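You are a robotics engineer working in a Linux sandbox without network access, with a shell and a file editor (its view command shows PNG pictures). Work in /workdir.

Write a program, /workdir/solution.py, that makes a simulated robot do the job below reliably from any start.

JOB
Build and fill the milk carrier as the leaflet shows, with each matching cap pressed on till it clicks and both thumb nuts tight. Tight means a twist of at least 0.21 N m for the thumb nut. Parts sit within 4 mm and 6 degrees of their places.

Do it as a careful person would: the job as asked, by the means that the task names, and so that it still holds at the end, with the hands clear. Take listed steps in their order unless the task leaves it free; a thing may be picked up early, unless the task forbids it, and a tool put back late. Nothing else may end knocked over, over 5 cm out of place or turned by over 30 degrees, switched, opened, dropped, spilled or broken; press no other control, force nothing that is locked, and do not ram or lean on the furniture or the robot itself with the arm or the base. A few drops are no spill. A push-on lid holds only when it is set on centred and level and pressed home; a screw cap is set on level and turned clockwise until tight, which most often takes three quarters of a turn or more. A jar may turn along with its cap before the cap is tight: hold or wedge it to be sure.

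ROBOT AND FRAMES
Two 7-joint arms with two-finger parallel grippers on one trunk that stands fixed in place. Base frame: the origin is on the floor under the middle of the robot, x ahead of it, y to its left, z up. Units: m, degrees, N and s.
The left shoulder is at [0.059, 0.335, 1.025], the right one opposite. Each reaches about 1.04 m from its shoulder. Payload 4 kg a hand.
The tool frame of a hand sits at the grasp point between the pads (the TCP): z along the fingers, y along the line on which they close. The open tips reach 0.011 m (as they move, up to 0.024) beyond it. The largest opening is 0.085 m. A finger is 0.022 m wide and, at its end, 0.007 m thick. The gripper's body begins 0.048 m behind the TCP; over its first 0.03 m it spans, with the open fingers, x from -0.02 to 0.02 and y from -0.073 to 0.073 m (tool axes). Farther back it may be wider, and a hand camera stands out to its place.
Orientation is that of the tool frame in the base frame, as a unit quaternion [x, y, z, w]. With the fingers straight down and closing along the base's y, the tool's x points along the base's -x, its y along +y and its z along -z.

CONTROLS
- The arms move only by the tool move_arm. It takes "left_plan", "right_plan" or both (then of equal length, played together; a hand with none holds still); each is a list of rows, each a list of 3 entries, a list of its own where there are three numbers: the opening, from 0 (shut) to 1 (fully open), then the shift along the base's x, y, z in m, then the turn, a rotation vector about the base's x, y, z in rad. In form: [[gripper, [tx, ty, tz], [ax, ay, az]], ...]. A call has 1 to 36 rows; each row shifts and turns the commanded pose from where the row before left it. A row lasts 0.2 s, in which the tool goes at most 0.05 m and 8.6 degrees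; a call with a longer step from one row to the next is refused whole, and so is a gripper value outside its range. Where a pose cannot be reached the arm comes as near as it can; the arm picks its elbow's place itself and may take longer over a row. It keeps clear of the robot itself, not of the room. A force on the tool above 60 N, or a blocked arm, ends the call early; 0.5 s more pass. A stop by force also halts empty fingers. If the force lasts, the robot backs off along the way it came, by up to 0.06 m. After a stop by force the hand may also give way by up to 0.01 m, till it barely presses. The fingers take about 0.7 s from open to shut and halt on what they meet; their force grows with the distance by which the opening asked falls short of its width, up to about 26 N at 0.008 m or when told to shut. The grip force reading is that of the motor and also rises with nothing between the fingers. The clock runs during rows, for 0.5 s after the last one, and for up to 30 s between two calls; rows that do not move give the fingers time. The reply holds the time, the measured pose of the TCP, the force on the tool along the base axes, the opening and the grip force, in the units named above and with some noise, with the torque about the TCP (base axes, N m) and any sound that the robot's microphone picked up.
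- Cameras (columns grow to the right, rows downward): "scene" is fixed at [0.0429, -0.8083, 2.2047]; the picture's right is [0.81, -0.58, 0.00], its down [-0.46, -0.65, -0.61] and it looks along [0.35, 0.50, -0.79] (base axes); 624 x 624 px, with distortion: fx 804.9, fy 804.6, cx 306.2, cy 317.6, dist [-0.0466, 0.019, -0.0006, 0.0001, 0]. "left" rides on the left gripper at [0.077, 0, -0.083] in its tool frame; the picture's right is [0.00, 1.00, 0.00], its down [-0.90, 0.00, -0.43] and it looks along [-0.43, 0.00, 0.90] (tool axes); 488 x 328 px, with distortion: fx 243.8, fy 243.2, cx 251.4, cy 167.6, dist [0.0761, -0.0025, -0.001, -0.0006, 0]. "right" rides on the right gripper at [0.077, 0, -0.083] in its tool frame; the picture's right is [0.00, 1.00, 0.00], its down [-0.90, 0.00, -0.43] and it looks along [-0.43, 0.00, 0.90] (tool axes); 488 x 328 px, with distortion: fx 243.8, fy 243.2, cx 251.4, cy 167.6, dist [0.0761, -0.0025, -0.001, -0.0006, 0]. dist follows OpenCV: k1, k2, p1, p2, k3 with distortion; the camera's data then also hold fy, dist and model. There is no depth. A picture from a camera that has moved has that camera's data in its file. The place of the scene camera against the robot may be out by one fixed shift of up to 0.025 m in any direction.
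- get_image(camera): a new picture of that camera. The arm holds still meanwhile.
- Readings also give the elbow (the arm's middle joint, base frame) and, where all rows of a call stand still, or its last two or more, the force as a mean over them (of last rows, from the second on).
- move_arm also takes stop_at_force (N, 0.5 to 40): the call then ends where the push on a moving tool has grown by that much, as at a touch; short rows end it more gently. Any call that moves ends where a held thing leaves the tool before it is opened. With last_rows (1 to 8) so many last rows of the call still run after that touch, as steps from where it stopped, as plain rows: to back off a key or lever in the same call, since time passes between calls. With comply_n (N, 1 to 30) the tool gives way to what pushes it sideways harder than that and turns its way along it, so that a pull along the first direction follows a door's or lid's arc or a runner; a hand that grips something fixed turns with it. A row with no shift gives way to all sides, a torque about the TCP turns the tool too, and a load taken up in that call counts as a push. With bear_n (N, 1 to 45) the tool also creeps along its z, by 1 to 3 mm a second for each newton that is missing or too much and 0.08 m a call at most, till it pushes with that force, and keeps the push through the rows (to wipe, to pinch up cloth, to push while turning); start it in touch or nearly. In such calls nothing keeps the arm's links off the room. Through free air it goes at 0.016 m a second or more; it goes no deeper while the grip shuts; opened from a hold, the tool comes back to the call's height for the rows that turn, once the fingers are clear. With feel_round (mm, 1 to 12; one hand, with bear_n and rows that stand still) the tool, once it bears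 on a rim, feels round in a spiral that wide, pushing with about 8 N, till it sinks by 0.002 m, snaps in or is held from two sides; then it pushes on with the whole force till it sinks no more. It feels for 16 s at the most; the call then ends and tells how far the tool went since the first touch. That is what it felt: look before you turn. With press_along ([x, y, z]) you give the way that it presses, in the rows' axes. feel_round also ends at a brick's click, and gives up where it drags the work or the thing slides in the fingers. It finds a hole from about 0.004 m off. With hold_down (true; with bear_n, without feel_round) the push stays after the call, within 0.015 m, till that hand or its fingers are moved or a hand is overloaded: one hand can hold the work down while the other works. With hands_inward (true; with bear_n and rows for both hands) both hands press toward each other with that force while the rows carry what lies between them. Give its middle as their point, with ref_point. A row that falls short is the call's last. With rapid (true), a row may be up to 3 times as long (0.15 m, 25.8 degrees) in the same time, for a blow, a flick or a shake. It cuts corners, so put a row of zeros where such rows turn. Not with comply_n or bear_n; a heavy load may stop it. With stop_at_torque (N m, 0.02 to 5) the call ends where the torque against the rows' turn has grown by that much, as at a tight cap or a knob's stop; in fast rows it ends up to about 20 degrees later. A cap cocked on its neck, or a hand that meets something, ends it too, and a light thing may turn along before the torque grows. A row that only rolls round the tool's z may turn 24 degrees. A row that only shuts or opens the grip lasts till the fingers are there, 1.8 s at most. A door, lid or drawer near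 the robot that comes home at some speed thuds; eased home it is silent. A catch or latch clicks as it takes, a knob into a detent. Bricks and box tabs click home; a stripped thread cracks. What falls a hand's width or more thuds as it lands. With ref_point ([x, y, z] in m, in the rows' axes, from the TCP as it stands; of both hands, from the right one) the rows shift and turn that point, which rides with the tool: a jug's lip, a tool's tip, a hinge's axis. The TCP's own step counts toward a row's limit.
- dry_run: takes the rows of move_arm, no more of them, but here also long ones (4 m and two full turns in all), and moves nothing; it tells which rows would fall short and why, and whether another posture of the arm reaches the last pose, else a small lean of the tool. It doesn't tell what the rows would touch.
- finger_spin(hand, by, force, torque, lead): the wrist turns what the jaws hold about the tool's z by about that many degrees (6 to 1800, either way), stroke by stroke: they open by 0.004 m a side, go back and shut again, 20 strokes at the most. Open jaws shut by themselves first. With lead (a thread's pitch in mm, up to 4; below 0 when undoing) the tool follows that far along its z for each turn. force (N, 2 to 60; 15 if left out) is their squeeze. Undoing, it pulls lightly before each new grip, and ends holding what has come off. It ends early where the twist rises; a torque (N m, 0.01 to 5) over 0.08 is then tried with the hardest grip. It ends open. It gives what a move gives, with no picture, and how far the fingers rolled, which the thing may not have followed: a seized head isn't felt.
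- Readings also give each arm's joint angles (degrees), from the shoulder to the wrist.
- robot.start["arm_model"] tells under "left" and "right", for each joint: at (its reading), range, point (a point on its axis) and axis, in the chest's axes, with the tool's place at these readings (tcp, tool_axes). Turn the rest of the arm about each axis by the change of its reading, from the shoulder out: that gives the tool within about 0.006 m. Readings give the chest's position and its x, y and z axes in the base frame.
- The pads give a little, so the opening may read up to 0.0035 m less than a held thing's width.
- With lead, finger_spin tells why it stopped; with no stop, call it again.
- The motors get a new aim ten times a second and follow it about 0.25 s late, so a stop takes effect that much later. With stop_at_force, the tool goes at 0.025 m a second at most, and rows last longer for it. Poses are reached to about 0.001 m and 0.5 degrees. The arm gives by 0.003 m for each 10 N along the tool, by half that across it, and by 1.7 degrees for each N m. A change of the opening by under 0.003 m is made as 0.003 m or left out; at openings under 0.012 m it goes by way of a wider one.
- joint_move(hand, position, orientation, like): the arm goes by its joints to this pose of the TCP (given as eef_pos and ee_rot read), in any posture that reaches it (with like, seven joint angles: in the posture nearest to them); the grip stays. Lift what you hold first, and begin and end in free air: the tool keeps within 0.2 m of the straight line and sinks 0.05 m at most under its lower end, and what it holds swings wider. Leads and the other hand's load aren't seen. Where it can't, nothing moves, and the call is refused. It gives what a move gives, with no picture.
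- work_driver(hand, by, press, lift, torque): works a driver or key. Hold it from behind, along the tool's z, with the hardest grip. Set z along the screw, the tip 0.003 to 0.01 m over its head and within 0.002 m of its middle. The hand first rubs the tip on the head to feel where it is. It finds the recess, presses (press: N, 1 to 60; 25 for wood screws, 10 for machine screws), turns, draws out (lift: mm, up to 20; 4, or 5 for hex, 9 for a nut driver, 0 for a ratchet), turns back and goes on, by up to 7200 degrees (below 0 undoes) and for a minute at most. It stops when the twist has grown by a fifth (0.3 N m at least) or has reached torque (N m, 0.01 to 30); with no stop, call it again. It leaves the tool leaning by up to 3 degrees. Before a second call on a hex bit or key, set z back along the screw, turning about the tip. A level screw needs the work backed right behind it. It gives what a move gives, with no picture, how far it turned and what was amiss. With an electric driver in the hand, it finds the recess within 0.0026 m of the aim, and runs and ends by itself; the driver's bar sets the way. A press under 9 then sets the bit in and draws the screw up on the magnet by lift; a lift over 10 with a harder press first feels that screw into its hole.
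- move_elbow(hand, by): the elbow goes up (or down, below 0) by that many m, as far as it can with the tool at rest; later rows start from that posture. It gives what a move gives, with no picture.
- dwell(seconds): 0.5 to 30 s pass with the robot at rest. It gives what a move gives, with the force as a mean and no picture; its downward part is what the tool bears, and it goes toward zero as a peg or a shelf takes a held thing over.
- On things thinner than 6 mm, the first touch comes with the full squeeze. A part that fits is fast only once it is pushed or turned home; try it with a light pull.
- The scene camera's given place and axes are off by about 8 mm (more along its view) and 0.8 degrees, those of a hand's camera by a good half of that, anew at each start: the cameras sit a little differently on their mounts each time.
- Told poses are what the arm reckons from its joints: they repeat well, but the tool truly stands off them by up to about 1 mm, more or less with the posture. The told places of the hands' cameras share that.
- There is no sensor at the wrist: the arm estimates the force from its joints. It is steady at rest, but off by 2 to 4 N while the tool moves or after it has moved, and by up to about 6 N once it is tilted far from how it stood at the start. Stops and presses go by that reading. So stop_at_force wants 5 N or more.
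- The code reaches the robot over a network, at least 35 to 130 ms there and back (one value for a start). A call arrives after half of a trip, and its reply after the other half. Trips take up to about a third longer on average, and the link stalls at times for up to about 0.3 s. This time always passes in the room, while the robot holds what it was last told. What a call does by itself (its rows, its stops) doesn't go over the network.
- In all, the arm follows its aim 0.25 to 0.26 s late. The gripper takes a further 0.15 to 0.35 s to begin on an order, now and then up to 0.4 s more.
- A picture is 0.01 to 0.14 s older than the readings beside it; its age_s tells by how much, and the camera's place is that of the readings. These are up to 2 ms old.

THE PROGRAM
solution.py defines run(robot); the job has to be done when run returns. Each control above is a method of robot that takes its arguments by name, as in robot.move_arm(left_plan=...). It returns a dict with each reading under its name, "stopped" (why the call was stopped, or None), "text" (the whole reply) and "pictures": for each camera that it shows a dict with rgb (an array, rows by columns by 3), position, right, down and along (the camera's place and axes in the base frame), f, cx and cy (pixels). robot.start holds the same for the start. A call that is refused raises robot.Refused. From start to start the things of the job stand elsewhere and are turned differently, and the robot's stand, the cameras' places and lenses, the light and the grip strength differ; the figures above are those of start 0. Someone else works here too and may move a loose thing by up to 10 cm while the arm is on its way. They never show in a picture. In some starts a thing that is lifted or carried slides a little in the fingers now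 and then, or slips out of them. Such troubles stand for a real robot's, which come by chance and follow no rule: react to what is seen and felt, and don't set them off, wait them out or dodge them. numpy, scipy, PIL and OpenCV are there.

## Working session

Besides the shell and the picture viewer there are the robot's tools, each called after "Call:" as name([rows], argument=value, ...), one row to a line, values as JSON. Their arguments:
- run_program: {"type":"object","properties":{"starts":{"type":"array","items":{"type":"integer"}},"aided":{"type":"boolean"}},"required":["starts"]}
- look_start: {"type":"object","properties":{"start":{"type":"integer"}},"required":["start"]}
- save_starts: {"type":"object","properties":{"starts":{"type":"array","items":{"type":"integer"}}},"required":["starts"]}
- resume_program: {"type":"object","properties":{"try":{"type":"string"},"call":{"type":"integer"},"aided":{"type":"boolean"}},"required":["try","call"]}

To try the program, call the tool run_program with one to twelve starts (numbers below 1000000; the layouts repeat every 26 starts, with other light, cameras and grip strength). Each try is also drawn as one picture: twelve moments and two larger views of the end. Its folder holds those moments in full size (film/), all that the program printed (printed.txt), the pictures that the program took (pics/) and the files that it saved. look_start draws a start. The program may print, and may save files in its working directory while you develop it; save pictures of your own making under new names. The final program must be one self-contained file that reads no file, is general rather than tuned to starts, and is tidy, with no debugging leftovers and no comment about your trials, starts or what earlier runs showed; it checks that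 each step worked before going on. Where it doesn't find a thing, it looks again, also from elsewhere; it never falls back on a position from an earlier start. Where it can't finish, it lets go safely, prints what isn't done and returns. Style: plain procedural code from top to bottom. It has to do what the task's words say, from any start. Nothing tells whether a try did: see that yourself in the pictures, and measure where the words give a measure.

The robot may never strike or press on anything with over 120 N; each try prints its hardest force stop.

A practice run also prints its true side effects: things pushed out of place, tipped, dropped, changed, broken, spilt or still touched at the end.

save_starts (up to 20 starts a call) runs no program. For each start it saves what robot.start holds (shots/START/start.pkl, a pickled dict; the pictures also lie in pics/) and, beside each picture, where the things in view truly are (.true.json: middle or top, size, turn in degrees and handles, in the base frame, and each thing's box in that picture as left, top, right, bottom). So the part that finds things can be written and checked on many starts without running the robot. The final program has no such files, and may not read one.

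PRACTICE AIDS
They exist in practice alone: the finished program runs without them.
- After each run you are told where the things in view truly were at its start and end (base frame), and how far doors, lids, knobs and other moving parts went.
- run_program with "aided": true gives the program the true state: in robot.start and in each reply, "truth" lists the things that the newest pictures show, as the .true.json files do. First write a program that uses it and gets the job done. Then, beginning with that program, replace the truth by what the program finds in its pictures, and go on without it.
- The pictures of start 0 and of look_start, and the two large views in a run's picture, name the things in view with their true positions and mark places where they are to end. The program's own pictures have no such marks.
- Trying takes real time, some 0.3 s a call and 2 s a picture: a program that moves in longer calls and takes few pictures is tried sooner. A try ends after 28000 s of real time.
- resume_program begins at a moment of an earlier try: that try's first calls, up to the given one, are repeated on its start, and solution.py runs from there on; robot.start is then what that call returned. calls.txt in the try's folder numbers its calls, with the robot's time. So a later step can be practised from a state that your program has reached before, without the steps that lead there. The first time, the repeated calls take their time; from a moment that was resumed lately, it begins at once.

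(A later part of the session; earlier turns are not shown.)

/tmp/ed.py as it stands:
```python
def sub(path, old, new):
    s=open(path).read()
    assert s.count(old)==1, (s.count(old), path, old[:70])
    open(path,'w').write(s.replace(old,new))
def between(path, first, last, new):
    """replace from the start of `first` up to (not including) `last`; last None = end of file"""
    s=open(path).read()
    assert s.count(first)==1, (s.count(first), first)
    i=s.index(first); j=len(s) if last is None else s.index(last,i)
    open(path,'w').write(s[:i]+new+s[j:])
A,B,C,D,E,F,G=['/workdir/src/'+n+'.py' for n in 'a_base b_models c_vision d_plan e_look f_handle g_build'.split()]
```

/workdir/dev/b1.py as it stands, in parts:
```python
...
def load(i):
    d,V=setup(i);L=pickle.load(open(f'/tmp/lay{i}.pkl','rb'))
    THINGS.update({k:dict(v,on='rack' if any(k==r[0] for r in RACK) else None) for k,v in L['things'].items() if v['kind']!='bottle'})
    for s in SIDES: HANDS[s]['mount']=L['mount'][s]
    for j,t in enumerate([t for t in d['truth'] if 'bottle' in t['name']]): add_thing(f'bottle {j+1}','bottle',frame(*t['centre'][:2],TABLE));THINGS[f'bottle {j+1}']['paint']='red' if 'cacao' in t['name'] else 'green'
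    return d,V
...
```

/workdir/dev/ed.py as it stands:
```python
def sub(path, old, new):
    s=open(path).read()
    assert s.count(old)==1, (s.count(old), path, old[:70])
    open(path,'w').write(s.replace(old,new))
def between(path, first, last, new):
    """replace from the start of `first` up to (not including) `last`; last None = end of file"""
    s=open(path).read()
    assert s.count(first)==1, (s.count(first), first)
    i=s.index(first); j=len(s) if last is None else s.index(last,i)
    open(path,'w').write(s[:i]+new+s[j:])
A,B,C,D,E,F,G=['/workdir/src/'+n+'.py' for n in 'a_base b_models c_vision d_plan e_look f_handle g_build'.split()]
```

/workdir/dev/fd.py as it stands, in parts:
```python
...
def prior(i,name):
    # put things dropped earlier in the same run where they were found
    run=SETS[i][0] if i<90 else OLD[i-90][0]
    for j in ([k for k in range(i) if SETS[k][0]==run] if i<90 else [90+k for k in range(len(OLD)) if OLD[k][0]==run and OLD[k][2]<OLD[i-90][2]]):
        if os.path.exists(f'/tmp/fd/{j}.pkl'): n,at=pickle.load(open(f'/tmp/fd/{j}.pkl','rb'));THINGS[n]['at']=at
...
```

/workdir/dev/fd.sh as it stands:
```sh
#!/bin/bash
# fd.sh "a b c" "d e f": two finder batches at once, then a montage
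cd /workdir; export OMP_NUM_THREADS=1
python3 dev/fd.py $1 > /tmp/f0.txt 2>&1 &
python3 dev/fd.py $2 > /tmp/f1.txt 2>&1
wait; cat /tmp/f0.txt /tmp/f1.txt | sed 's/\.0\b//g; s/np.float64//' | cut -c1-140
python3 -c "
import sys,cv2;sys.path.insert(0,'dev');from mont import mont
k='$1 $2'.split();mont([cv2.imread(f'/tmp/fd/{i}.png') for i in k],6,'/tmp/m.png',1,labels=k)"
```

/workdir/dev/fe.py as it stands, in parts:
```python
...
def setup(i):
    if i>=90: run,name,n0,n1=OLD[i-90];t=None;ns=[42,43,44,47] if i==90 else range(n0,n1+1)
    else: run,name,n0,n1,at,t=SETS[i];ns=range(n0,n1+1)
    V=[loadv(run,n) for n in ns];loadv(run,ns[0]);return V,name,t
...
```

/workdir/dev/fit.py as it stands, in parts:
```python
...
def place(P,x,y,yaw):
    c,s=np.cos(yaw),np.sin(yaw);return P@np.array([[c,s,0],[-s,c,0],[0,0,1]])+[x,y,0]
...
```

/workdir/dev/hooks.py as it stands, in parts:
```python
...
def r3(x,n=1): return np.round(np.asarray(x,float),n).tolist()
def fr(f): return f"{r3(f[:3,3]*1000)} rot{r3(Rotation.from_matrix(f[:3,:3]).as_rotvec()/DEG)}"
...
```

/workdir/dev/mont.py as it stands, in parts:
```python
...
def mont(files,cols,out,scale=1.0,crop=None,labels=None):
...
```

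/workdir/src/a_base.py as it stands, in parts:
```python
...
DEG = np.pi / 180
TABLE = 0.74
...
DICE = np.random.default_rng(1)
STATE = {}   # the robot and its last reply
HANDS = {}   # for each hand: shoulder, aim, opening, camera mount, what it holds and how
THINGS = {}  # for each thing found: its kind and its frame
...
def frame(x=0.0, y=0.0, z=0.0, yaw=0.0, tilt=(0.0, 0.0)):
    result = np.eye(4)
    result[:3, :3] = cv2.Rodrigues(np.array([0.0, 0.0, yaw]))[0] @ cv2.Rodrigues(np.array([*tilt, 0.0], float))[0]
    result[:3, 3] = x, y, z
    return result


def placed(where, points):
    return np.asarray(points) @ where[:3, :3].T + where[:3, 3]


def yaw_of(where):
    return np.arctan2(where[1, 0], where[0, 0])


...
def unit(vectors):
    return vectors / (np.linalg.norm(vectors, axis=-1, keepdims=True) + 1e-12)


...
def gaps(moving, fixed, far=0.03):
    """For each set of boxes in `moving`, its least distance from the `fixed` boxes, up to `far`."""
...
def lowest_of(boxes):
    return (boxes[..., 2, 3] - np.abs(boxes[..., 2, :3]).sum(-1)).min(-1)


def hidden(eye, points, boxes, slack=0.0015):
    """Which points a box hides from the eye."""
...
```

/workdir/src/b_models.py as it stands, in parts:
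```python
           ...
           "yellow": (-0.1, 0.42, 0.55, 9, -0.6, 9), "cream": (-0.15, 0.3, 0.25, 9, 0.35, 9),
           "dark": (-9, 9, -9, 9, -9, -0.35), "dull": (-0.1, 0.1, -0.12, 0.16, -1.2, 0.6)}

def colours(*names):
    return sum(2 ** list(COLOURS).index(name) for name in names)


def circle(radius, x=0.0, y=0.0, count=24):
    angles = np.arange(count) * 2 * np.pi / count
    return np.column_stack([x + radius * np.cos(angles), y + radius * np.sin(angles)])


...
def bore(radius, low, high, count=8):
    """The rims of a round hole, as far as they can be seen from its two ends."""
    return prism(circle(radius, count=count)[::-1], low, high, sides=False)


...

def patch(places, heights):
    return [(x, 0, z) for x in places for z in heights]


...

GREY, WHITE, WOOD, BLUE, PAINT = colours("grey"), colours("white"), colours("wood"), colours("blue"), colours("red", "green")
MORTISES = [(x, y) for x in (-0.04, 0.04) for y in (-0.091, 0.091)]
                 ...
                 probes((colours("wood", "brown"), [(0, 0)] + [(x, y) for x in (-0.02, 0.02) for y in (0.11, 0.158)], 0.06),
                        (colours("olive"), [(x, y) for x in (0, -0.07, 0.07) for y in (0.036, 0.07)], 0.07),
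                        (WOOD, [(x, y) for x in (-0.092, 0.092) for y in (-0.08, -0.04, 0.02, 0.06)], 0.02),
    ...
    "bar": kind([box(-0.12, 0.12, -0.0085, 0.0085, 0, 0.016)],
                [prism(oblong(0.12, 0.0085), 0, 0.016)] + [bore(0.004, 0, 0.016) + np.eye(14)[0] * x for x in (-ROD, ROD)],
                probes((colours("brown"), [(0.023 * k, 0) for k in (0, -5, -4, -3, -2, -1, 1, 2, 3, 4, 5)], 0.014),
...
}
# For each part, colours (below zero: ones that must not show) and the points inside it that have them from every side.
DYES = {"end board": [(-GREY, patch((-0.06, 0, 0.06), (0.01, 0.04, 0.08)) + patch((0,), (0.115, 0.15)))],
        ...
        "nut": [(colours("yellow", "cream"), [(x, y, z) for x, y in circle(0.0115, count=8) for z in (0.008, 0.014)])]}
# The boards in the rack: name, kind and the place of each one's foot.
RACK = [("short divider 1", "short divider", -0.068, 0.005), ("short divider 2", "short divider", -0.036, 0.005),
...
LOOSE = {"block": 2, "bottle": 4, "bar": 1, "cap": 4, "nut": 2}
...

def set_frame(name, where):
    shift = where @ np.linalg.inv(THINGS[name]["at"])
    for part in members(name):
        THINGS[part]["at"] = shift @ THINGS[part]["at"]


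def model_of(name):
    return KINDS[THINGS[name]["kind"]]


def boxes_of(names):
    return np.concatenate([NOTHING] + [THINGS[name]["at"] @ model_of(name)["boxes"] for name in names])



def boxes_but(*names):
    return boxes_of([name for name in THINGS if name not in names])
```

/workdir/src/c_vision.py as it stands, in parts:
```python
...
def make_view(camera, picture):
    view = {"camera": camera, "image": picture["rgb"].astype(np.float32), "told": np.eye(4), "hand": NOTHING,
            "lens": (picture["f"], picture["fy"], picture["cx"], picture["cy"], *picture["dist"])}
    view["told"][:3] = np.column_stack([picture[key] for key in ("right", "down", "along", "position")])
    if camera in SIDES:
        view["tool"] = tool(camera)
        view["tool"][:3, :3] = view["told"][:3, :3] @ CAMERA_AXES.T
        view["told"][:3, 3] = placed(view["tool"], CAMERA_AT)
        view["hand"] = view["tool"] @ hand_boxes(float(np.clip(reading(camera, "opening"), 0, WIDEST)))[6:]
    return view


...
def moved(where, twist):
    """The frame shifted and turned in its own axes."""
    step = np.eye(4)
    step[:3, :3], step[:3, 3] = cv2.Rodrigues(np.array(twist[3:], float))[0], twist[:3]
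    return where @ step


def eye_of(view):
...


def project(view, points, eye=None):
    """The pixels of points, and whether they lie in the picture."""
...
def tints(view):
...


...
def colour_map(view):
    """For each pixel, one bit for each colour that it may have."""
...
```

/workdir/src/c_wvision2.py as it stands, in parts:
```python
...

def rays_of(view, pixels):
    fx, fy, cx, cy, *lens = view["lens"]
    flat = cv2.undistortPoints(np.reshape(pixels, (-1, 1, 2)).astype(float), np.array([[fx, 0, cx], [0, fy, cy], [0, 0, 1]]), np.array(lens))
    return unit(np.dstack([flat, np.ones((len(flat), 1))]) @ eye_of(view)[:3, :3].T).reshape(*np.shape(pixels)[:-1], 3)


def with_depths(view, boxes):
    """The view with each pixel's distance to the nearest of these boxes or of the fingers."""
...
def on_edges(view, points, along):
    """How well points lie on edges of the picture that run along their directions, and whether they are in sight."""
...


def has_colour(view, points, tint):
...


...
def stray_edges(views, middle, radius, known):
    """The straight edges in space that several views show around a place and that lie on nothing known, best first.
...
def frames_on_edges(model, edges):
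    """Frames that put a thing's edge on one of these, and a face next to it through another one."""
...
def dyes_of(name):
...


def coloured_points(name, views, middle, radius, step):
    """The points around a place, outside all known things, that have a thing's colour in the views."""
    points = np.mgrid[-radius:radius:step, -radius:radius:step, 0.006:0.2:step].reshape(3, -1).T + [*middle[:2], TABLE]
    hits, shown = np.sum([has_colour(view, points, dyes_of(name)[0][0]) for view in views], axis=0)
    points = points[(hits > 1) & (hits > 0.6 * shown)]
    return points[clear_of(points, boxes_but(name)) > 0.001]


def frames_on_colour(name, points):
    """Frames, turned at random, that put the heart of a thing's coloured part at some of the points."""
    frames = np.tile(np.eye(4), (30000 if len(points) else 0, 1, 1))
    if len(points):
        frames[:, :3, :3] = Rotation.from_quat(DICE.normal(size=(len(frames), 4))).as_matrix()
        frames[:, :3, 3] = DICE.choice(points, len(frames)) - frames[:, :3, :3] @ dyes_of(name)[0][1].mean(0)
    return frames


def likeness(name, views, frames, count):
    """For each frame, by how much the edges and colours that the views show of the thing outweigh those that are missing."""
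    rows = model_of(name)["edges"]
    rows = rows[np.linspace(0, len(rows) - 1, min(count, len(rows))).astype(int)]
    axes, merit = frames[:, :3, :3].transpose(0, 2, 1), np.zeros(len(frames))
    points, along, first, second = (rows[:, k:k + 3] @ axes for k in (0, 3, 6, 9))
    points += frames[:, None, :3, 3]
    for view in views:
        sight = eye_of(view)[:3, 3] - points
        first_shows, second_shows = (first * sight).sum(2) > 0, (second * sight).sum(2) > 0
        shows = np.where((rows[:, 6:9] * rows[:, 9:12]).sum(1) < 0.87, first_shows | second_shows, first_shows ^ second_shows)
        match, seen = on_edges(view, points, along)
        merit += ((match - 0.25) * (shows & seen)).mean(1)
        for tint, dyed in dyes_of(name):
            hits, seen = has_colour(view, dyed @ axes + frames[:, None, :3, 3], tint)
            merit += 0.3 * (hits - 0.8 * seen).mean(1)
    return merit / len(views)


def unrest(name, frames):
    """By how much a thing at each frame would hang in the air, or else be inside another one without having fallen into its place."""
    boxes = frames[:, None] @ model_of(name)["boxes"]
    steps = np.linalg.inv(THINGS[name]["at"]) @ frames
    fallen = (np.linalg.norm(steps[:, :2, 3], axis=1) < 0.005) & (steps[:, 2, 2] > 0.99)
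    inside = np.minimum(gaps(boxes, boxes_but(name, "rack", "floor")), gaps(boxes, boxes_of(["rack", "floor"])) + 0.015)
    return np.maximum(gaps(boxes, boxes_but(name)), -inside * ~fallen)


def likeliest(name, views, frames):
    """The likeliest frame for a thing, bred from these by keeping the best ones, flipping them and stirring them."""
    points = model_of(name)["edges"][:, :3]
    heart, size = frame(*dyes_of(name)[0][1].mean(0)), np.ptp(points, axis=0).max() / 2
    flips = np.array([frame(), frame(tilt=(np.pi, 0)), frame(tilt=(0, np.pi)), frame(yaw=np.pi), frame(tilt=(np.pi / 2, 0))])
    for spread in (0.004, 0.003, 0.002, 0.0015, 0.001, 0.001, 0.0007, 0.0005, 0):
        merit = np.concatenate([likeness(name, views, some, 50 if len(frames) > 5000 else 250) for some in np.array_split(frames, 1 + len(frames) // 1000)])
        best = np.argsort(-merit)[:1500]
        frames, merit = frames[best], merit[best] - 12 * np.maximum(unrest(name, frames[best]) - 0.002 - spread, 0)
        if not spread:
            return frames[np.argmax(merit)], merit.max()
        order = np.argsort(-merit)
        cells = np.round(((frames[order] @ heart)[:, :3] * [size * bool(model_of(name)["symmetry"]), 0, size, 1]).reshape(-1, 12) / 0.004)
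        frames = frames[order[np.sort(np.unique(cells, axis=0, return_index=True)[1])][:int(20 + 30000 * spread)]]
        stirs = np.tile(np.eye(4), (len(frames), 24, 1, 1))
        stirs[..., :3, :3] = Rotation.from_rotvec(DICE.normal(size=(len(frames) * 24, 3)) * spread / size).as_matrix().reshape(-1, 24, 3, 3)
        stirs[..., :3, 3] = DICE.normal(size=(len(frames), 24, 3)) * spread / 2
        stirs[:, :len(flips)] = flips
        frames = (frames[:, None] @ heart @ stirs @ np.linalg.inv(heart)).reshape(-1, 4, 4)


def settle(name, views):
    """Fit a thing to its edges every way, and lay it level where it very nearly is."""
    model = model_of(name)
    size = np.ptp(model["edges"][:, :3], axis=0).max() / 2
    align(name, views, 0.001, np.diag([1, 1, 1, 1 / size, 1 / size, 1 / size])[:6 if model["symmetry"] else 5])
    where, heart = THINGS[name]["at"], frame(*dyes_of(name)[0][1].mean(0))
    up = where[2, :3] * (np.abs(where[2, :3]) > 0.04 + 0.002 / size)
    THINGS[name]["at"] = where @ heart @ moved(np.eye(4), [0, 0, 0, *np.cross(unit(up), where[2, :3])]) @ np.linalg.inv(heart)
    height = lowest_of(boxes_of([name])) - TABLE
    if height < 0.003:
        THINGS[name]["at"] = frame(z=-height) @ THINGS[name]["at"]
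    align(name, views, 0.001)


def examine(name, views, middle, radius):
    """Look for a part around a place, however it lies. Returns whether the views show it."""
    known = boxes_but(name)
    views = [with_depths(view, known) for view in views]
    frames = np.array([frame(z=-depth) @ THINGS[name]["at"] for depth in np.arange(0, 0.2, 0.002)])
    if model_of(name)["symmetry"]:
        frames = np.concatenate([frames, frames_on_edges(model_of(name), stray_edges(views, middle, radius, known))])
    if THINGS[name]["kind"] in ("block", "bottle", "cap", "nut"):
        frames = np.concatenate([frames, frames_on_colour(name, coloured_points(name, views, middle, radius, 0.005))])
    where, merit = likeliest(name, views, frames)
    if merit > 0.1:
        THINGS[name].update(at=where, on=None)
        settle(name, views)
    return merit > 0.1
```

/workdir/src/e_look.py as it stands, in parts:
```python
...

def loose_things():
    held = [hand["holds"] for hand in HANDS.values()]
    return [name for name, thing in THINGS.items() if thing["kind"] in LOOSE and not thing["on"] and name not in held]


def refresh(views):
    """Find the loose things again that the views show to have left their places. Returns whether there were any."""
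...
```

View /tmp/m.png

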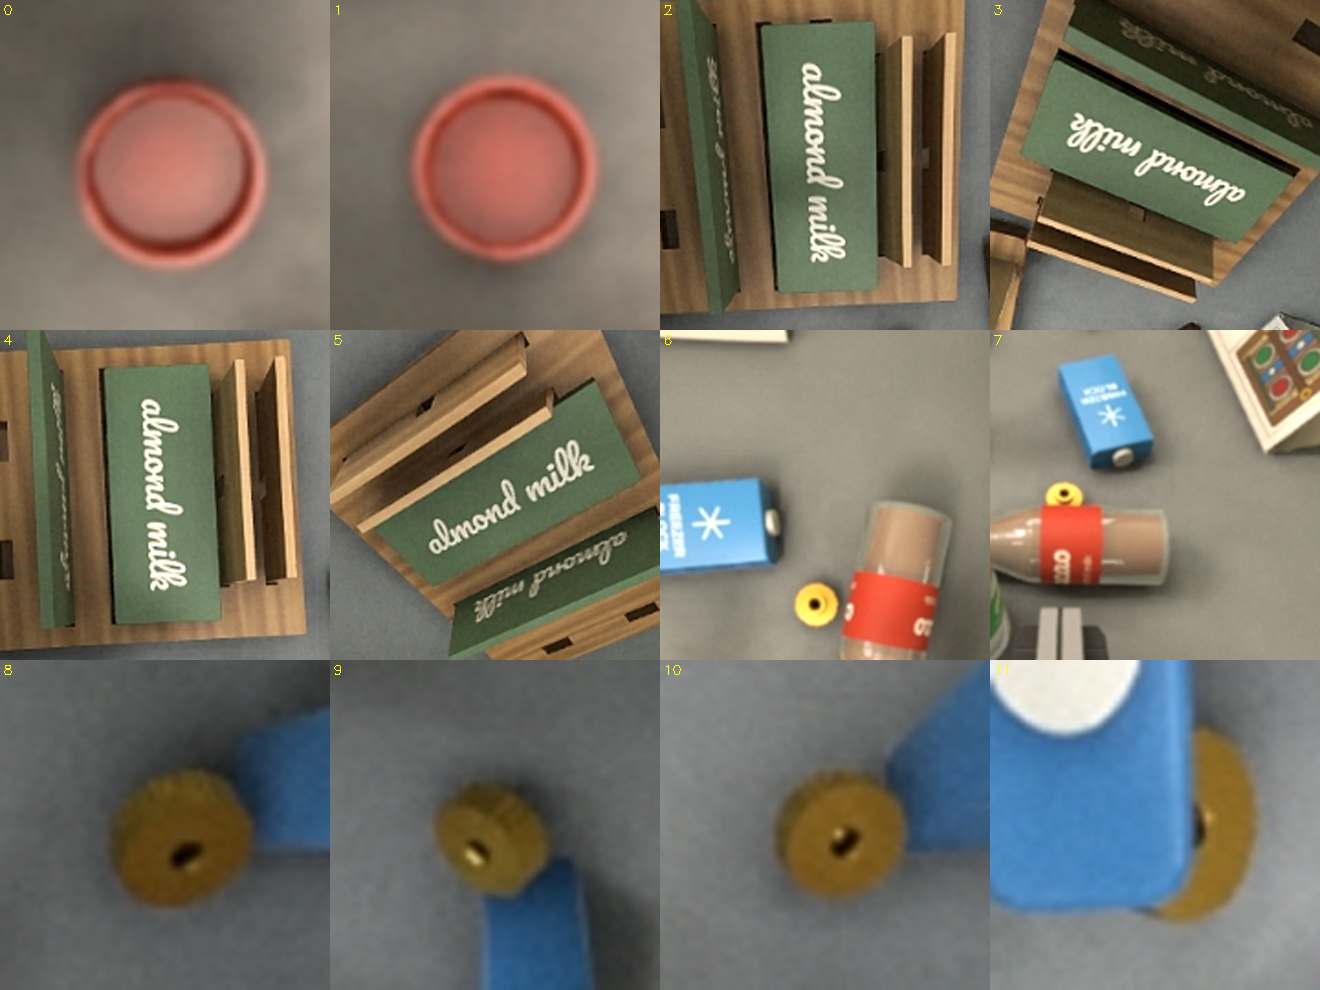

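```bash
cd /workdir; cat > /tmp/t.py <<'E'
import sys;sys.argv=['x'];exec(open('/workdir/dev/fd.py').read())
V,name,t=setup(3);at=pickle.load(open('/tmp/fd/3.pkl','rb'))[1];print(at.round(2))
x,z=np.meshgrid(np.arange(-0.0855,0.0855,0.0005),np.arange(0.07,0,-0.0005));s=np.sign(at[2,1]);ims=[]
for v in V[1:]:
    p=project(v,placed(at,np.dstack([x,0*x+s*0.004,z])))[0].astype(np.float32);im=cv2.remap(v['image'],p[...,0],p[...,1],cv2.INTER_CUBIC);ims.append(np.clip(im[:,:,::-1],0,255).astype(np.uint8))
    ol=cv2.remap(((colour_map(v)&colours('olive'))>0).astype(np.float32),p[...,0],p[...,1],cv2.INTER_NEAREST);ims.append(np.dstack([ol*255]*3).astype(np.uint8))
    print([(round(z[k,0]*1000),round(1-ol[k,50:-50].mean(),2)) for k in range(40,100,4)])
mont(ims,4,'/tmp/m.png',1)
V,name,t=setup(7);v=V[1];p=project(v,np.array(t['centre']))[0].astype(int);T=tints(v)-STATE[v['camera']+' grey'];print(T[p[1]-6:p[1]+7:4,p[0]-6:p[0]+7:4].round(2).reshape(-1,3).tolist())
E
python3 /tmp/t.py | sed 's/np.float32//g'
```

```text
[[ 1.    0.   -0.09  0.75]
 [-0.09 -0.   -1.    0.27]
 [-0.    1.   -0.    0.76]
 [ 0.    0.    0.    1.  ]]
[(50, (0.0)), (48, (0.12)), (46, (0.23)), (44, (0.26)), (42, (0.31)), (40, (0.32)), (38, (0.32)), (36, (0.6)), (34, (0.87)), (32, (0.93)), (30, (0.89)), (28, (0.92)), (26, (0.87)), (24, (0.12)), (22, (0.0))]
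[(50, (0.0)), (48, (0.02)), (46, (0.2)), (44, (0.26)), (42, (0.28)), (40, (0.32)), (38, (0.33)), (36, (0.43)), (34, (0.9)), (32, (0.93)), (30, (0.91)), (28, (0.93)), (26, (0.86)), (24, (0.23)), (22, (0.0))]
[(50, (0.0)), (48, (0.05)), (46, (0.21)), (44, (0.25)), (42, (0.26)), (40, (0.33)), (38, (0.31)), (36, (0.42)), (34, (0.86)), (32, (0.93)), (30, (0.9)), (28, (0.91)), (26, (0.9)), (24, (0.23)), (22, (0.0))]
[(50, (0.0)), (48, (0.0)), (46, (0.16)), (44, (0.24)), (42, (0.25)), (40, (0.31)), (38, (0.31)), (36, (0.3)), (34, (0.8)), (32, (0.92)), (30, (0.93)), (28, (0.93)), (26, (0.93)), (24, (0.69)), (22, (0.0))]
[(50, (0.0)), (48, (0.08)), (46, (0.24)), (44, (0.25)), (42, (0.27)), (40, (0.31)), (38, (0.33)), (36, (0.65)), (34, (0.89)), (32, (0.93)), (30, (0.92)), (28, (0.93)), (26, (0.86)), (24, (0.1)), (22, (0.0))]
[[0.11999999731779099, 0.3700000047683716, -0.550000011920929], [0.25, 0.8799999952316284, -0.49000000953674316], [0.27000001072883606, 1.0299999713897705, -0.4699999988079071], [0.25, 0.9100000262260437, -0.4300000071525574], [0.25999999046325684, 0.9200000166893005, -0.5899999737739563], [0.30000001192092896, 0.9700000286102295, -0.5199999809265137], [0.36000001430511475, 1.059999942779541, -0.550000011920929], [0.3700000047683716, 1.0700000524520874, -0.5699999928474426], [0.30000001192092896, 1.0, -0.6000000238418579], [0.36000001430511475, 1.0199999809265137, -0.5299999713897705], [0.3400000035762787, 0.9399999976158142, -0.5899999737739563], [0.36000001430511475, 1.0199999809265137, -0.6299999952316284], [0.3499999940395355, 1.0199999809265137, -0.5600000023841858], [0.3499999940395355, 1.0399999618530273, -0.5299999713897705], [0.5899999737739563, 1.149999976158142, -1.659999966621399], [0.3199999928474426, 0.8700000047683716, -0.5699999928474426]]
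```

View /tmp/m.png

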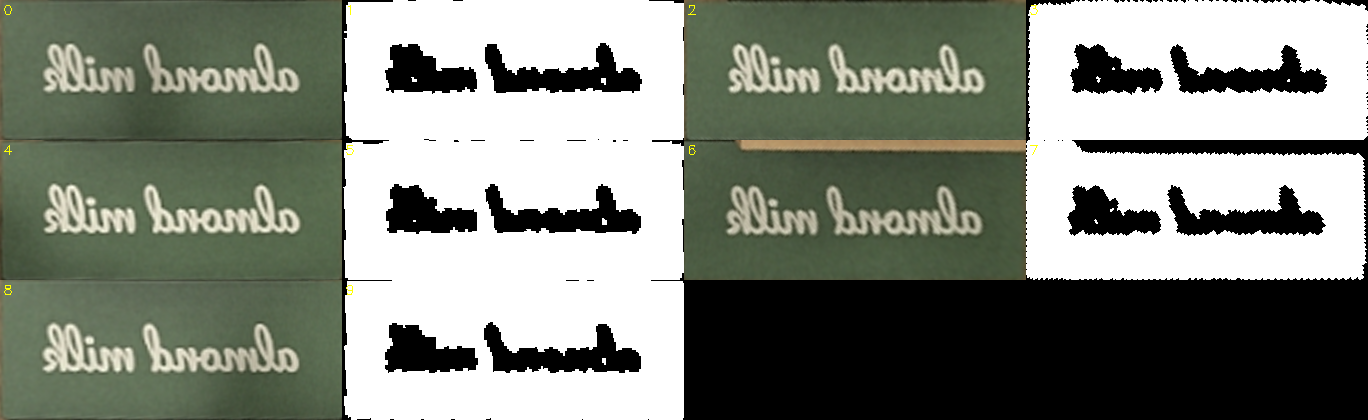

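```bash
cd /workdir; python3 - <<'E'
exec(open('/workdir/dev/ed.py').read());H='/workdir/src/c_wvision2.py'
sub(B,'''"dark": (-9, 9, -9, 9, -9, -0.35),''','''"brass": (0, 0.5, 0.62, 9, -1.4, 9), "dark": (-9, 9, -9, 9, -9, -0.35),''')
sub(B,'''def patch(places, heights):
    return [(x, 0, z) for x in places for z in heights]''','''def patch(places, heights, depth):
    return list(itertools.product(places, (-depth, depth), heights))''')
between(B,'# For each part, colours (below','# The boards in the rack','''# For each part, colours (below zero: ones that must not show) and points at its skin that have them. The lettering tells which way up a side board is.
DYES = {"end board": [(-GREY, patch((-0.06, 0, 0.06), (0.01, 0.04, 0.08), 0.005) + patch((0,), (0.115, 0.15), 0.005))],
        "long divider": [(-GREY, patch((-0.08, -0.04, 0, 0.04, 0.08), (0.005, 0.055), 0.005))],
        "side board": [(OLIVE, patch((-0.08, -0.04, 0, 0.04, 0.08), (0.005, 0.065), 0.003)), (-OLIVE, patch(np.arange(-5.5, 6) / 100, (0.029,), 0.004))],
        "short divider": [(-GREY, patch((-0.058, -0.02, 0.02, 0.058), (0.005, 0.055), 0.002))],
        "bar": [(-GREY, patch(np.linspace(-0.115, 0.115, 9), (0.003, 0.013), 0.005))],
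        "block": [(BLUE, patch((-0.022, 0.022), (0.004, 0.035, 0.065, 0.096), 0.009)), (-BLUE, patch((-0.004, 0.004), (0.102,), 0.004))],
        "bottle": [(PAINT, [(x, y, z) for x, y in circle(0.026, count=12) for z in (0.048, 0.079)])],
        "cap": [(PAINT, [(x, y, z) for x, y in circle(0.017, count=8) for z in (0.003, 0.013)])],
        "nut": [(colours("yellow", "cream", "brass"), [(x, y, z) for x, y in circle(0.0115, count=8) for z in (0.008, 0.014)])]}
''')
sub(B,'GREY, WHITE, WOOD, BLUE, PAINT = colours("grey"), colours("white"), colours("wood"), colours("blue"), colours("red", "green")','GREY, WHITE, WOOD, BLUE, OLIVE = map(colours, ("grey", "white", "wood", "blue", "olive"))\nPAINT = colours("red", "green")')
sub(B,'(colours("olive"), [(x, y) for x in (0, -0.07, 0.07)','(OLIVE, [(x, y) for x in (0, -0.07, 0.07)')
sub(B,'[bore(0.004, 0, 0.016) + np.eye(14)[0] * x','[bore(0.004, 0, 0.016, 16) + np.eye(14)[0] * x')
between(H,'def likeness(','def unrest(','''def marks_of(name, count):
    """So many of a thing's edge points and its coloured points, each set with a table of the outlooks from which the thing doesn't hide them."""
    def exposed(points):
        return np.array([~hidden(eye, points, model["boxes"], 0.005) for eye in 0.3 * OUTLOOKS + heart_of(name)[:3, 3]])

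    model = model_of(name)
    rows = model["edges"][np.linspace(0, len(model["edges"]) - 1, min(count, len(model["edges"]))).astype(int)]
    return rows, exposed(rows[:, :3]), [(tint, points, exposed(points)) for tint, points in dyes_of(name)]


def likeness(name, views, frames, marks):
    """For each frame, by how much the edges and colours that the views show of the thing outweigh those that are missing."""
    rows, exposed, dyes = marks
    axes, merit = frames[:, :3, :3].transpose(0, 2, 1), np.zeros(len(frames))
    points, along, first, second = (rows[:, k:k + 3] @ axes for k in (0, 3, 6, 9))
    points += frames[:, None, :3, 3]
    for view in views:
        eye = eye_of(view)[:3, 3]
        outlook = np.argmax((axes @ (eye - (frames @ heart_of(name))[:, :3, 3])[..., None])[..., 0] @ OUTLOOKS.T, axis=1)
        first_shows, second_shows = (first * (eye - points)).sum(2) > 0, (second * (eye - points)).sum(2) > 0
        shows = np.where((rows[:, 6:9] * rows[:, 9:12]).sum(1) < 0.87, first_shows | second_shows, first_shows ^ second_shows)
        match, seen = on_edges(view, points, along)
        merit += ((match - 0.25) * (shows & seen & exposed[outlook])).mean(1)
        for tint, dyed, bare in dyes:
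            hits, seen = has_colour(view, dyed @ axes + frames[:, None, :3, 3], tint)
            merit += 0.4 * ((hits - 0.8 * seen) * bare[outlook]).mean(1)
    return merit / len(views)


''')
sub(H,'def coloured_points(','''def heart_of(name):
    return frame(*dyes_of(name)[0][1].mean(0))


def coloured_points(''')
sub(H,'''        frames[:, :3, 3] = DICE.choice(points, len(frames)) - frames[:, :3, :3] @ dyes_of(name)[0][1].mean(0)
    return frames''','''        frames[:, :3, 3] = DICE.choice(points, len(frames))
    return frames @ np.linalg.inv(heart_of(name))''')
sub(H,'heart, size = frame(*dyes_of(name)[0][1].mean(0)), np.ptp(points, axis=0).max() / 2','heart, size, few, many = heart_of(name), np.ptp(points, axis=0).max() / 2, marks_of(name, 50), marks_of(name, 250)')
sub(H,'some, 50 if len(frames) > 5000 else 250)','some, few if len(frames) > 5000 else many)')
sub(H,'THINGS[name]["at"], frame(*dyes_of(name)[0][1].mean(0))','THINGS[name]["at"], heart_of(name)')
sub(H,'def rays_of(','OUTLOOKS = unit(DICE.normal(size=(400, 3)))\n\n\ndef rays_of(')
E
timeout 570 dev/fd.sh "1 2 7 8 11 14 15 16 96 93" "18 19 20 23 26 27 30 31 94 95 97"
```

```text
1 nut 2 True [(30100, (0.198))] 23s tilt 180 180 err [1, 0, 0] low 0
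2 block 2 True [(39458, (0.286))] 35s tilt 17 17 err [0, -0, -1] low 0
7 nut 1 False [(30100, (0.085))] 21s tilt 0 38 err [-15, 73, 105] low 106.8
8 cap 2 True [(30100, (0.166))] 20s tilt 0 None err None low 0
11 bottle 4 True [(30100, (0.173))] 36s tilt 0 0 err [0, -0, 0] low 0
14 cap 3 True [(30100, (0.162))] 22s tilt 0 None err None low 0
15 bottle 3 False [(30100, (0.009))] 33s tilt 0 0 err [10, 16, 24] low 24
16 bar 1 True [(828, (0.325))] 29s tilt 0 0 err [-0, -0, 0] low 0
96 bottle 2 True [(30100, (0.118))] 38s tilt 90 None err None low 0
93 short divider 1 True [(4418, (0.371))] 21s tilt 90 None err None low 15.9
18 cap 1 True [(30100, (0.171))] 23s tilt 0 None err None low -0
19 bottle 4 True [(30100, (0.18))] 33s tilt 0 0 err [-0, -0, 0] low 0
20 cap 4 True [(30100, (0.156))] 21s tilt 180 None err None low 0
23 block 2 True [(33780, (0.184))] 31s tilt 90 90 err [-0, 0, -1] low 0
26 bottle 1 False [(30100, (0.006))] 32s tilt 0 0 err [7, 17, 33] low 32.8
27 bar 1 False [(2580, (0.06))] 26s tilt 0 0 err [-5, 0, 92] low 91.8
30 bottle 1 False [(30100, (0))] 28s tilt 0 0 err [12, -0, 24] low 24
31 nut 1 True [(30100, (0.194))] 29s tilt 180 None err None low 0
94 nut 1 True [(30100, (0.244))] 18s tilt 180 None err None low 0
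95 block 1 True [(57052, (0.238))] 29s tilt 90 None err None low 0
97 cap 1 True [(30100, (0.166))] 19s tilt 141 None err None low 0
```

View /tmp/m.png

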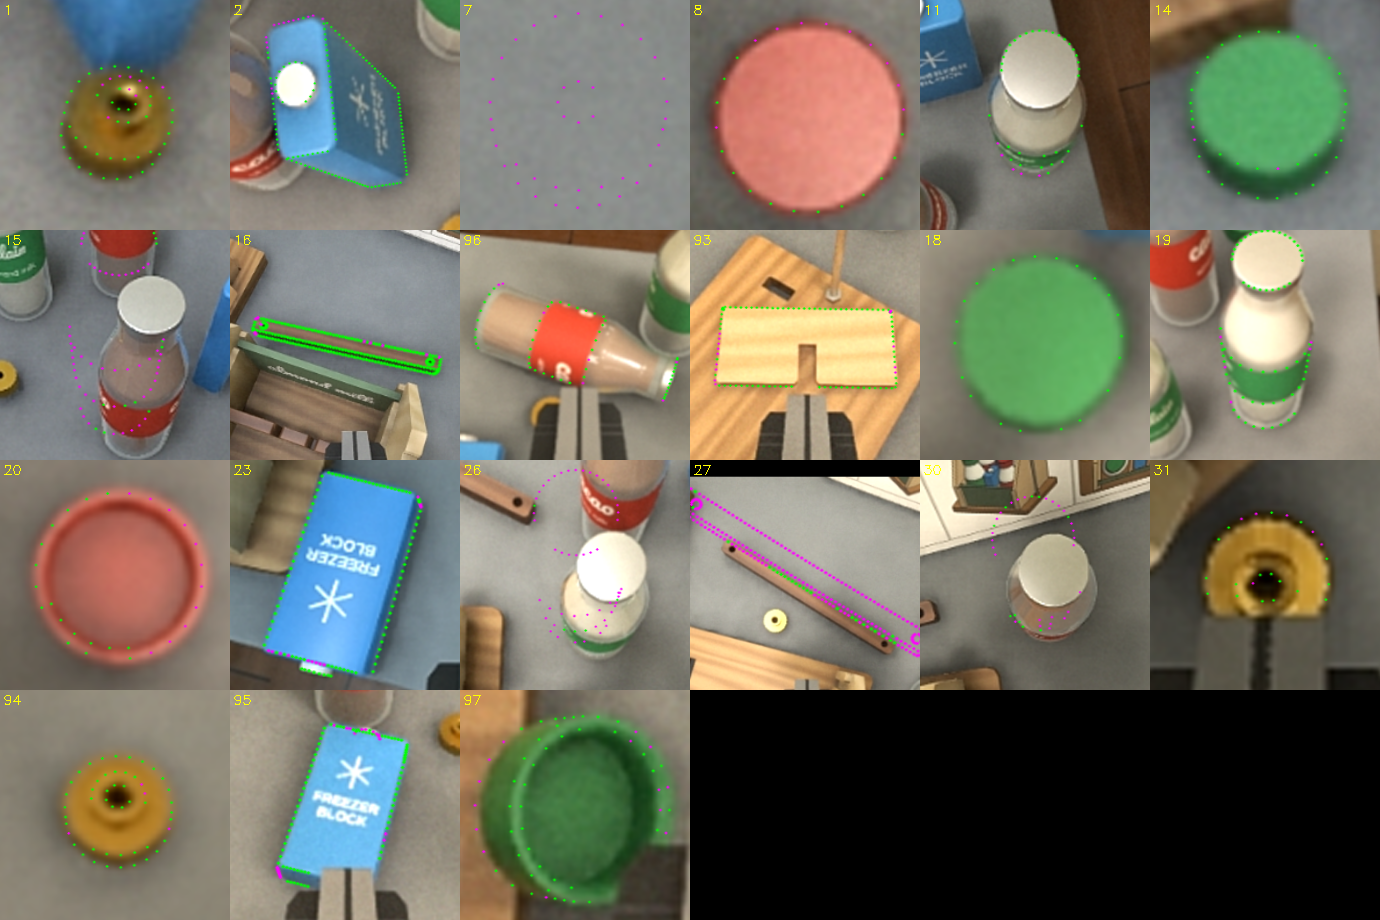

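```bash
cd /workdir; cat > /tmp/t.py <<'E'
import sys;sys.argv=['x'];exec(open('/workdir/dev/fd.py').read())
for i in (15,26,30,27,7):
    V,name,t=setup(i);prior(i,name);known=boxes_but(name);V=[with_depths(v,known) for v in V];mid=np.array([*THINGS[name]['at'][:2,3],TABLE+.03])
    if i==27: F=pickle.load(open('/tmp/fd/27.pkl','rb'))[1];F=frame(*t['centre'][:2],TABLE,yaw_of(F))[None]
    elif i==7: F=np.array([frame(*t['centre'],a,(38*DEG,0))@frame(z=-0.009) for a in np.arange(0,6.28,.1)])
    else: F=frame(*t['centre'][:2],TABLE)[None]
    F=np.array([frame(x,y)@f for f in F for x in(-.001,0,.001) for y in (-.001,0,.001)])
    m=likeness(name,V,F,marks_of(name,250));k=np.argmax(m)
    P=coloured_points(name,V,mid,0.16,0.005) if i!=27 else np.zeros((1,3));h=(F[k]@heart_of(name))[:3,3]
    print(i,name,m[k].round(3),unrest(name,F[k:k+1]),len(P),np.linalg.norm(P-h,axis=1).min().round(4) if len(P) else None,[likeness(name,[v],F[k:k+1],marks_of(name,250)).round(2)[0] for v in V])
    if i in(27,7):
        for n in THINGS:
            g=gaps((F[k]@model_of(name)['boxes'])[None],boxes_of([n]))[0]
            if g<0.005 and n!=name: print('  ',n,g)
E
python3 /tmp/t.py | sed 's/np.float64//g'
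```

```text
15 bottle 3 0.175 [0.001] 132 0.0245 [(0.15), (0.12), (0.2), (0.18), (0.22), (0.2)]
26 bottle 1 0.13 [0.001] 137 0.0253 [(0.14), (0.08), (0.12), (0.12), (0.19), (0.13)]
30 bottle 1 0.14 [0.001] 66 0.0259 [(0.12), (0.08), (0.16), (0.11), (0.2), (0.19)]
27 bar 1 0.29 [0.001] 1 1.0735 [(0.17), (0.24), (0.36), (0.44), (0.14), (0.39)]
   table 0.0009999999999591586
7 nut 1 0.147 [0.011] 213 0.002 [(0.18), (0.18), (0.16), (0.18), (0.05), (0.13)]
   table -0.00023651838965504587
   block 1 -0.010988129045029394
```

```bash
cd /workdir; cat > /tmp/t.py <<'E'
import sys;sys.argv=['x'];exec(open('/workdir/dev/fd.py').read())
i=27;V,name,t=setup(i);prior(i,name);known=boxes_but(name);V=[with_depths(v,known) for v in V];mid=np.array([*THINGS[name]['at'][:2,3],TABLE+.03])
F=pickle.load(open('/tmp/fd/27.pkl','rb'))[1];F=frame(*t['centre'][:2],TABLE,yaw_of(F));I=np.linalg.inv(F)
E=stray_edges(V,mid,0.16,known)
for e in E[:14]: print(r3(placed(I,e)*1000,0))
S=frames_on_edges(model_of(name),E);m=likeness(name,V,S,marks_of(name,250))
for k in np.argsort(-m)[:8]: print(m[k].round(3),fr(I@S[k]@heart_of(name)),unrest(name,S[k:k+1]))
E
python3 /tmp/t.py | sed 's/np.float64//g'
```

```text
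[[110.0, 8.0, 14.0], [-100.0, 7.0, 20.0]]
[[-118.0, -7.0, 14.0], [102.0, -8.0, 18.0]]
[[56.0, -10.0, 7.0], [-84.0, -9.0, 5.0]]
[[40.0, 164.0, 15.0], [-13.0, 164.0, 32.0]]
[[-143.0, -22.0, 46.0], [-91.0, -45.0, 119.0]]
[[-34.0, -42.0, 8.0], [-32.0, -54.0, 9.0]]
[[-25.0, -31.0, 5.0], [-34.0, -42.0, 11.0]]
[[-67.0, 145.0, 15.0], [-104.0, 145.0, 27.0]]
[[-144.0, -31.0, 131.0], [-186.0, -23.0, 78.0]]
[[143.0, -39.0, 99.0], [175.0, -37.0, 31.0]]
[[30.0, -167.0, 112.0], [117.0, -204.0, 39.0]]
[[-93.0, 166.0, 59.0], [-64.0, 166.0, 50.0]]
[[-35.0, -48.0, 2.0], [-29.0, -58.0, 6.0]]
[[-131.0, -13.0, 70.0], [-96.0, -121.0, 72.0]]
0.063 [33.2, -172.3, 123.9] rot[92.7, 12.2, -45.2] [0.005]
0.062 [59.2, -188.3, 96.1] rot[13.7, -103.6, 90.6] [0.008]
0.061 [41.7, -181.0, 110.8] rot[92.5, 12.3, -47.0] [0.008]
0.06 [65.1, -190.8, 91.2] rot[13.7, -103.6, 90.6] [0.008]
0.06 [62.1, -189.6, 93.7] rot[92.5, 12.3, -47.0] [0.008]
0.06 [44.6, -182.2, 108.4] rot[13.7, -103.6, 90.6] [0.008]
0.06 [47.5, -183.4, 105.9] rot[92.5, 12.3, -47.0] [0.008]
0.06 [44.6, -182.2, 108.4] rot[92.5, 12.3, -47.0] [0.008]
```

```bash
cd /workdir; python3 - <<'E'
exec(open('/workdir/dev/ed.py').read());H='/workdir/src/c_wvision2.py'
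between(H,'def frames_on_colour(','def marks_of(','''def frames_on_colour(name, points):
    """Frames, turned at random, that put a thing's coloured skin at some of the points."""
    frames = np.tile(np.eye(4), (20000 if len(points) else 0, 1, 1))
    if len(points):
        frames[:, :3, :3] = Rotation.from_quat(DICE.normal(size=(len(frames), 4))).as_matrix()
        frames[:, :3, 3] = DICE.choice(points, len(frames)) - (frames[:, :3, :3] @ DICE.choice(dyes_of(name)[0][1], len(frames))[..., None])[..., 0]
    return frames


def levelled(name, frames, ups):
    """The frames turned about the thing's heart, so that these directions in it point up."""
    axes = np.cross(unit(ups), frames[:, 2, :3])
    turn = np.tile(np.eye(4), (len(frames), 1, 1))
    turn[:, :3, :3] = Rotation.from_rotvec(unit(axes) * np.arcsin(np.linalg.norm(axes, axis=1, keepdims=True))).as_matrix()
    return frames @ heart_of(name) @ turn @ np.linalg.inv(heart_of(name))


def laid_down(name, frames):
    """The frames with the thing turned onto its nearest face and set on the table."""
    ups = frames[:, 2, :3]
    frames = levelled(name, frames, ups * (np.abs(ups) == np.abs(ups).max(1, keepdims=True)))
    frames[:, 2, 3] += TABLE - lowest_of(frames[:, None] @ model_of(name)["boxes"])
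    return frames


''')
between(H,'def unrest(','def likeliest(','''def unrest(name, frames):
    """By how much a thing at each frame would hang in the air, or else be inside another one without having fallen into its place.

    It may have pushed other loose things aside.
    """
    boxes = frames[:, None] @ model_of(name)["boxes"]
    steps = np.linalg.inv(THINGS[name]["at"]) @ frames
    fallen = (np.linalg.norm(steps[:, :2, 3], axis=1) < 0.005) & (steps[:, 2, 2] > 0.99)
    yielding = [each for each in loose_things() if model_of(each) is not model_of(name)]
    inside = np.min([gaps(boxes, boxes_but(name, "rack", "floor", *yielding)), gaps(boxes, boxes_of(["rack", "floor"])) + 0.015,
                     np.maximum(gaps(boxes, boxes_of(yielding)), -0.004)], axis=0)
    return np.maximum(gaps(boxes, boxes_but(name)), -inside * ~fallen)


''')
sub(H,'''    where, heart = THINGS[name]["at"], heart_of(name)
    up = where[2, :3] * (np.abs(where[2, :3]) > 0.04 + 0.002 / size)
    THINGS[name]["at"] = where @ heart @ moved(np.eye(4), [0, 0, 0, *np.cross(unit(up), where[2, :3])]) @ np.linalg.inv(heart)
''','''    where = THINGS[name]["at"][None]
    THINGS[name]["at"] = levelled(name, where, where[:, 2, :3] * (np.abs(where[:, 2, :3]) > 0.04 + 0.002 / size))[0]
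''')
sub(H,'likeliest(name, views, frames)\n    if merit','likeliest(name, views, np.concatenate([frames, laid_down(name, frames)]))\n    if merit')
sub(H,'few if len(frames) > 5000','few if len(frames) > 10000')
sub(H,'''    if merit > 0.1:
        THINGS[name].update(at=where, on=None)
        settle(name, views)
    return merit > 0.1''','''    if merit > 0.08:
        THINGS[name].update(at=where, on=None)
        settle(name, views)
    return merit > 0.08''')
old='''def loose_things():
    held = [hand["holds"] for hand in HANDS.values()]
    return [name for name, thing in THINGS.items() if thing["kind"] in LOOSE and not thing["on"] and name not in held]


'''
sub(E,old,'')
sub(B,'def set_frame(',old+'def set_frame(')
sub(B,'for name in names])\n\n\n\ndef boxes_but','for name in names])\n\n\ndef boxes_but')
E
(timeout 1500 dev/fd.sh "7 15 26 27 30 5 25 0 3 6 9 13 17" "21 24 28 90 91 92 96 98 4 10 22 29 12" > /tmp/fdall.txt 2>&1 &) ; sleep 1; echo started
```

```text
started
```

```bash
cd /workdir; cat /tmp/fdall.txt; cat /tmp/f0.txt /tmp/f1.txt | cut -c1-120
```

```text
7 nut 1 True [(40200, np.float64(0.128))] 23s tilt 39 38 err [-2.0, -2.0, 3.0] low 0.0
15 bottle 3 True [(40200, np.float64(0.185))] 36s tilt 0 0 err [0.0, 0.0, 0.0] low 0.0
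26 bottle 1 True [(40200, np.float64(0.152))] 35s tilt 0 0 err [0.0, -1.0, 0.0] low 0.0
21 short divider 2 True [(26588, np.float64(0.302))] 31s tilt 96 96 err [1.0, -0.0, 1.0] low -0.0
```

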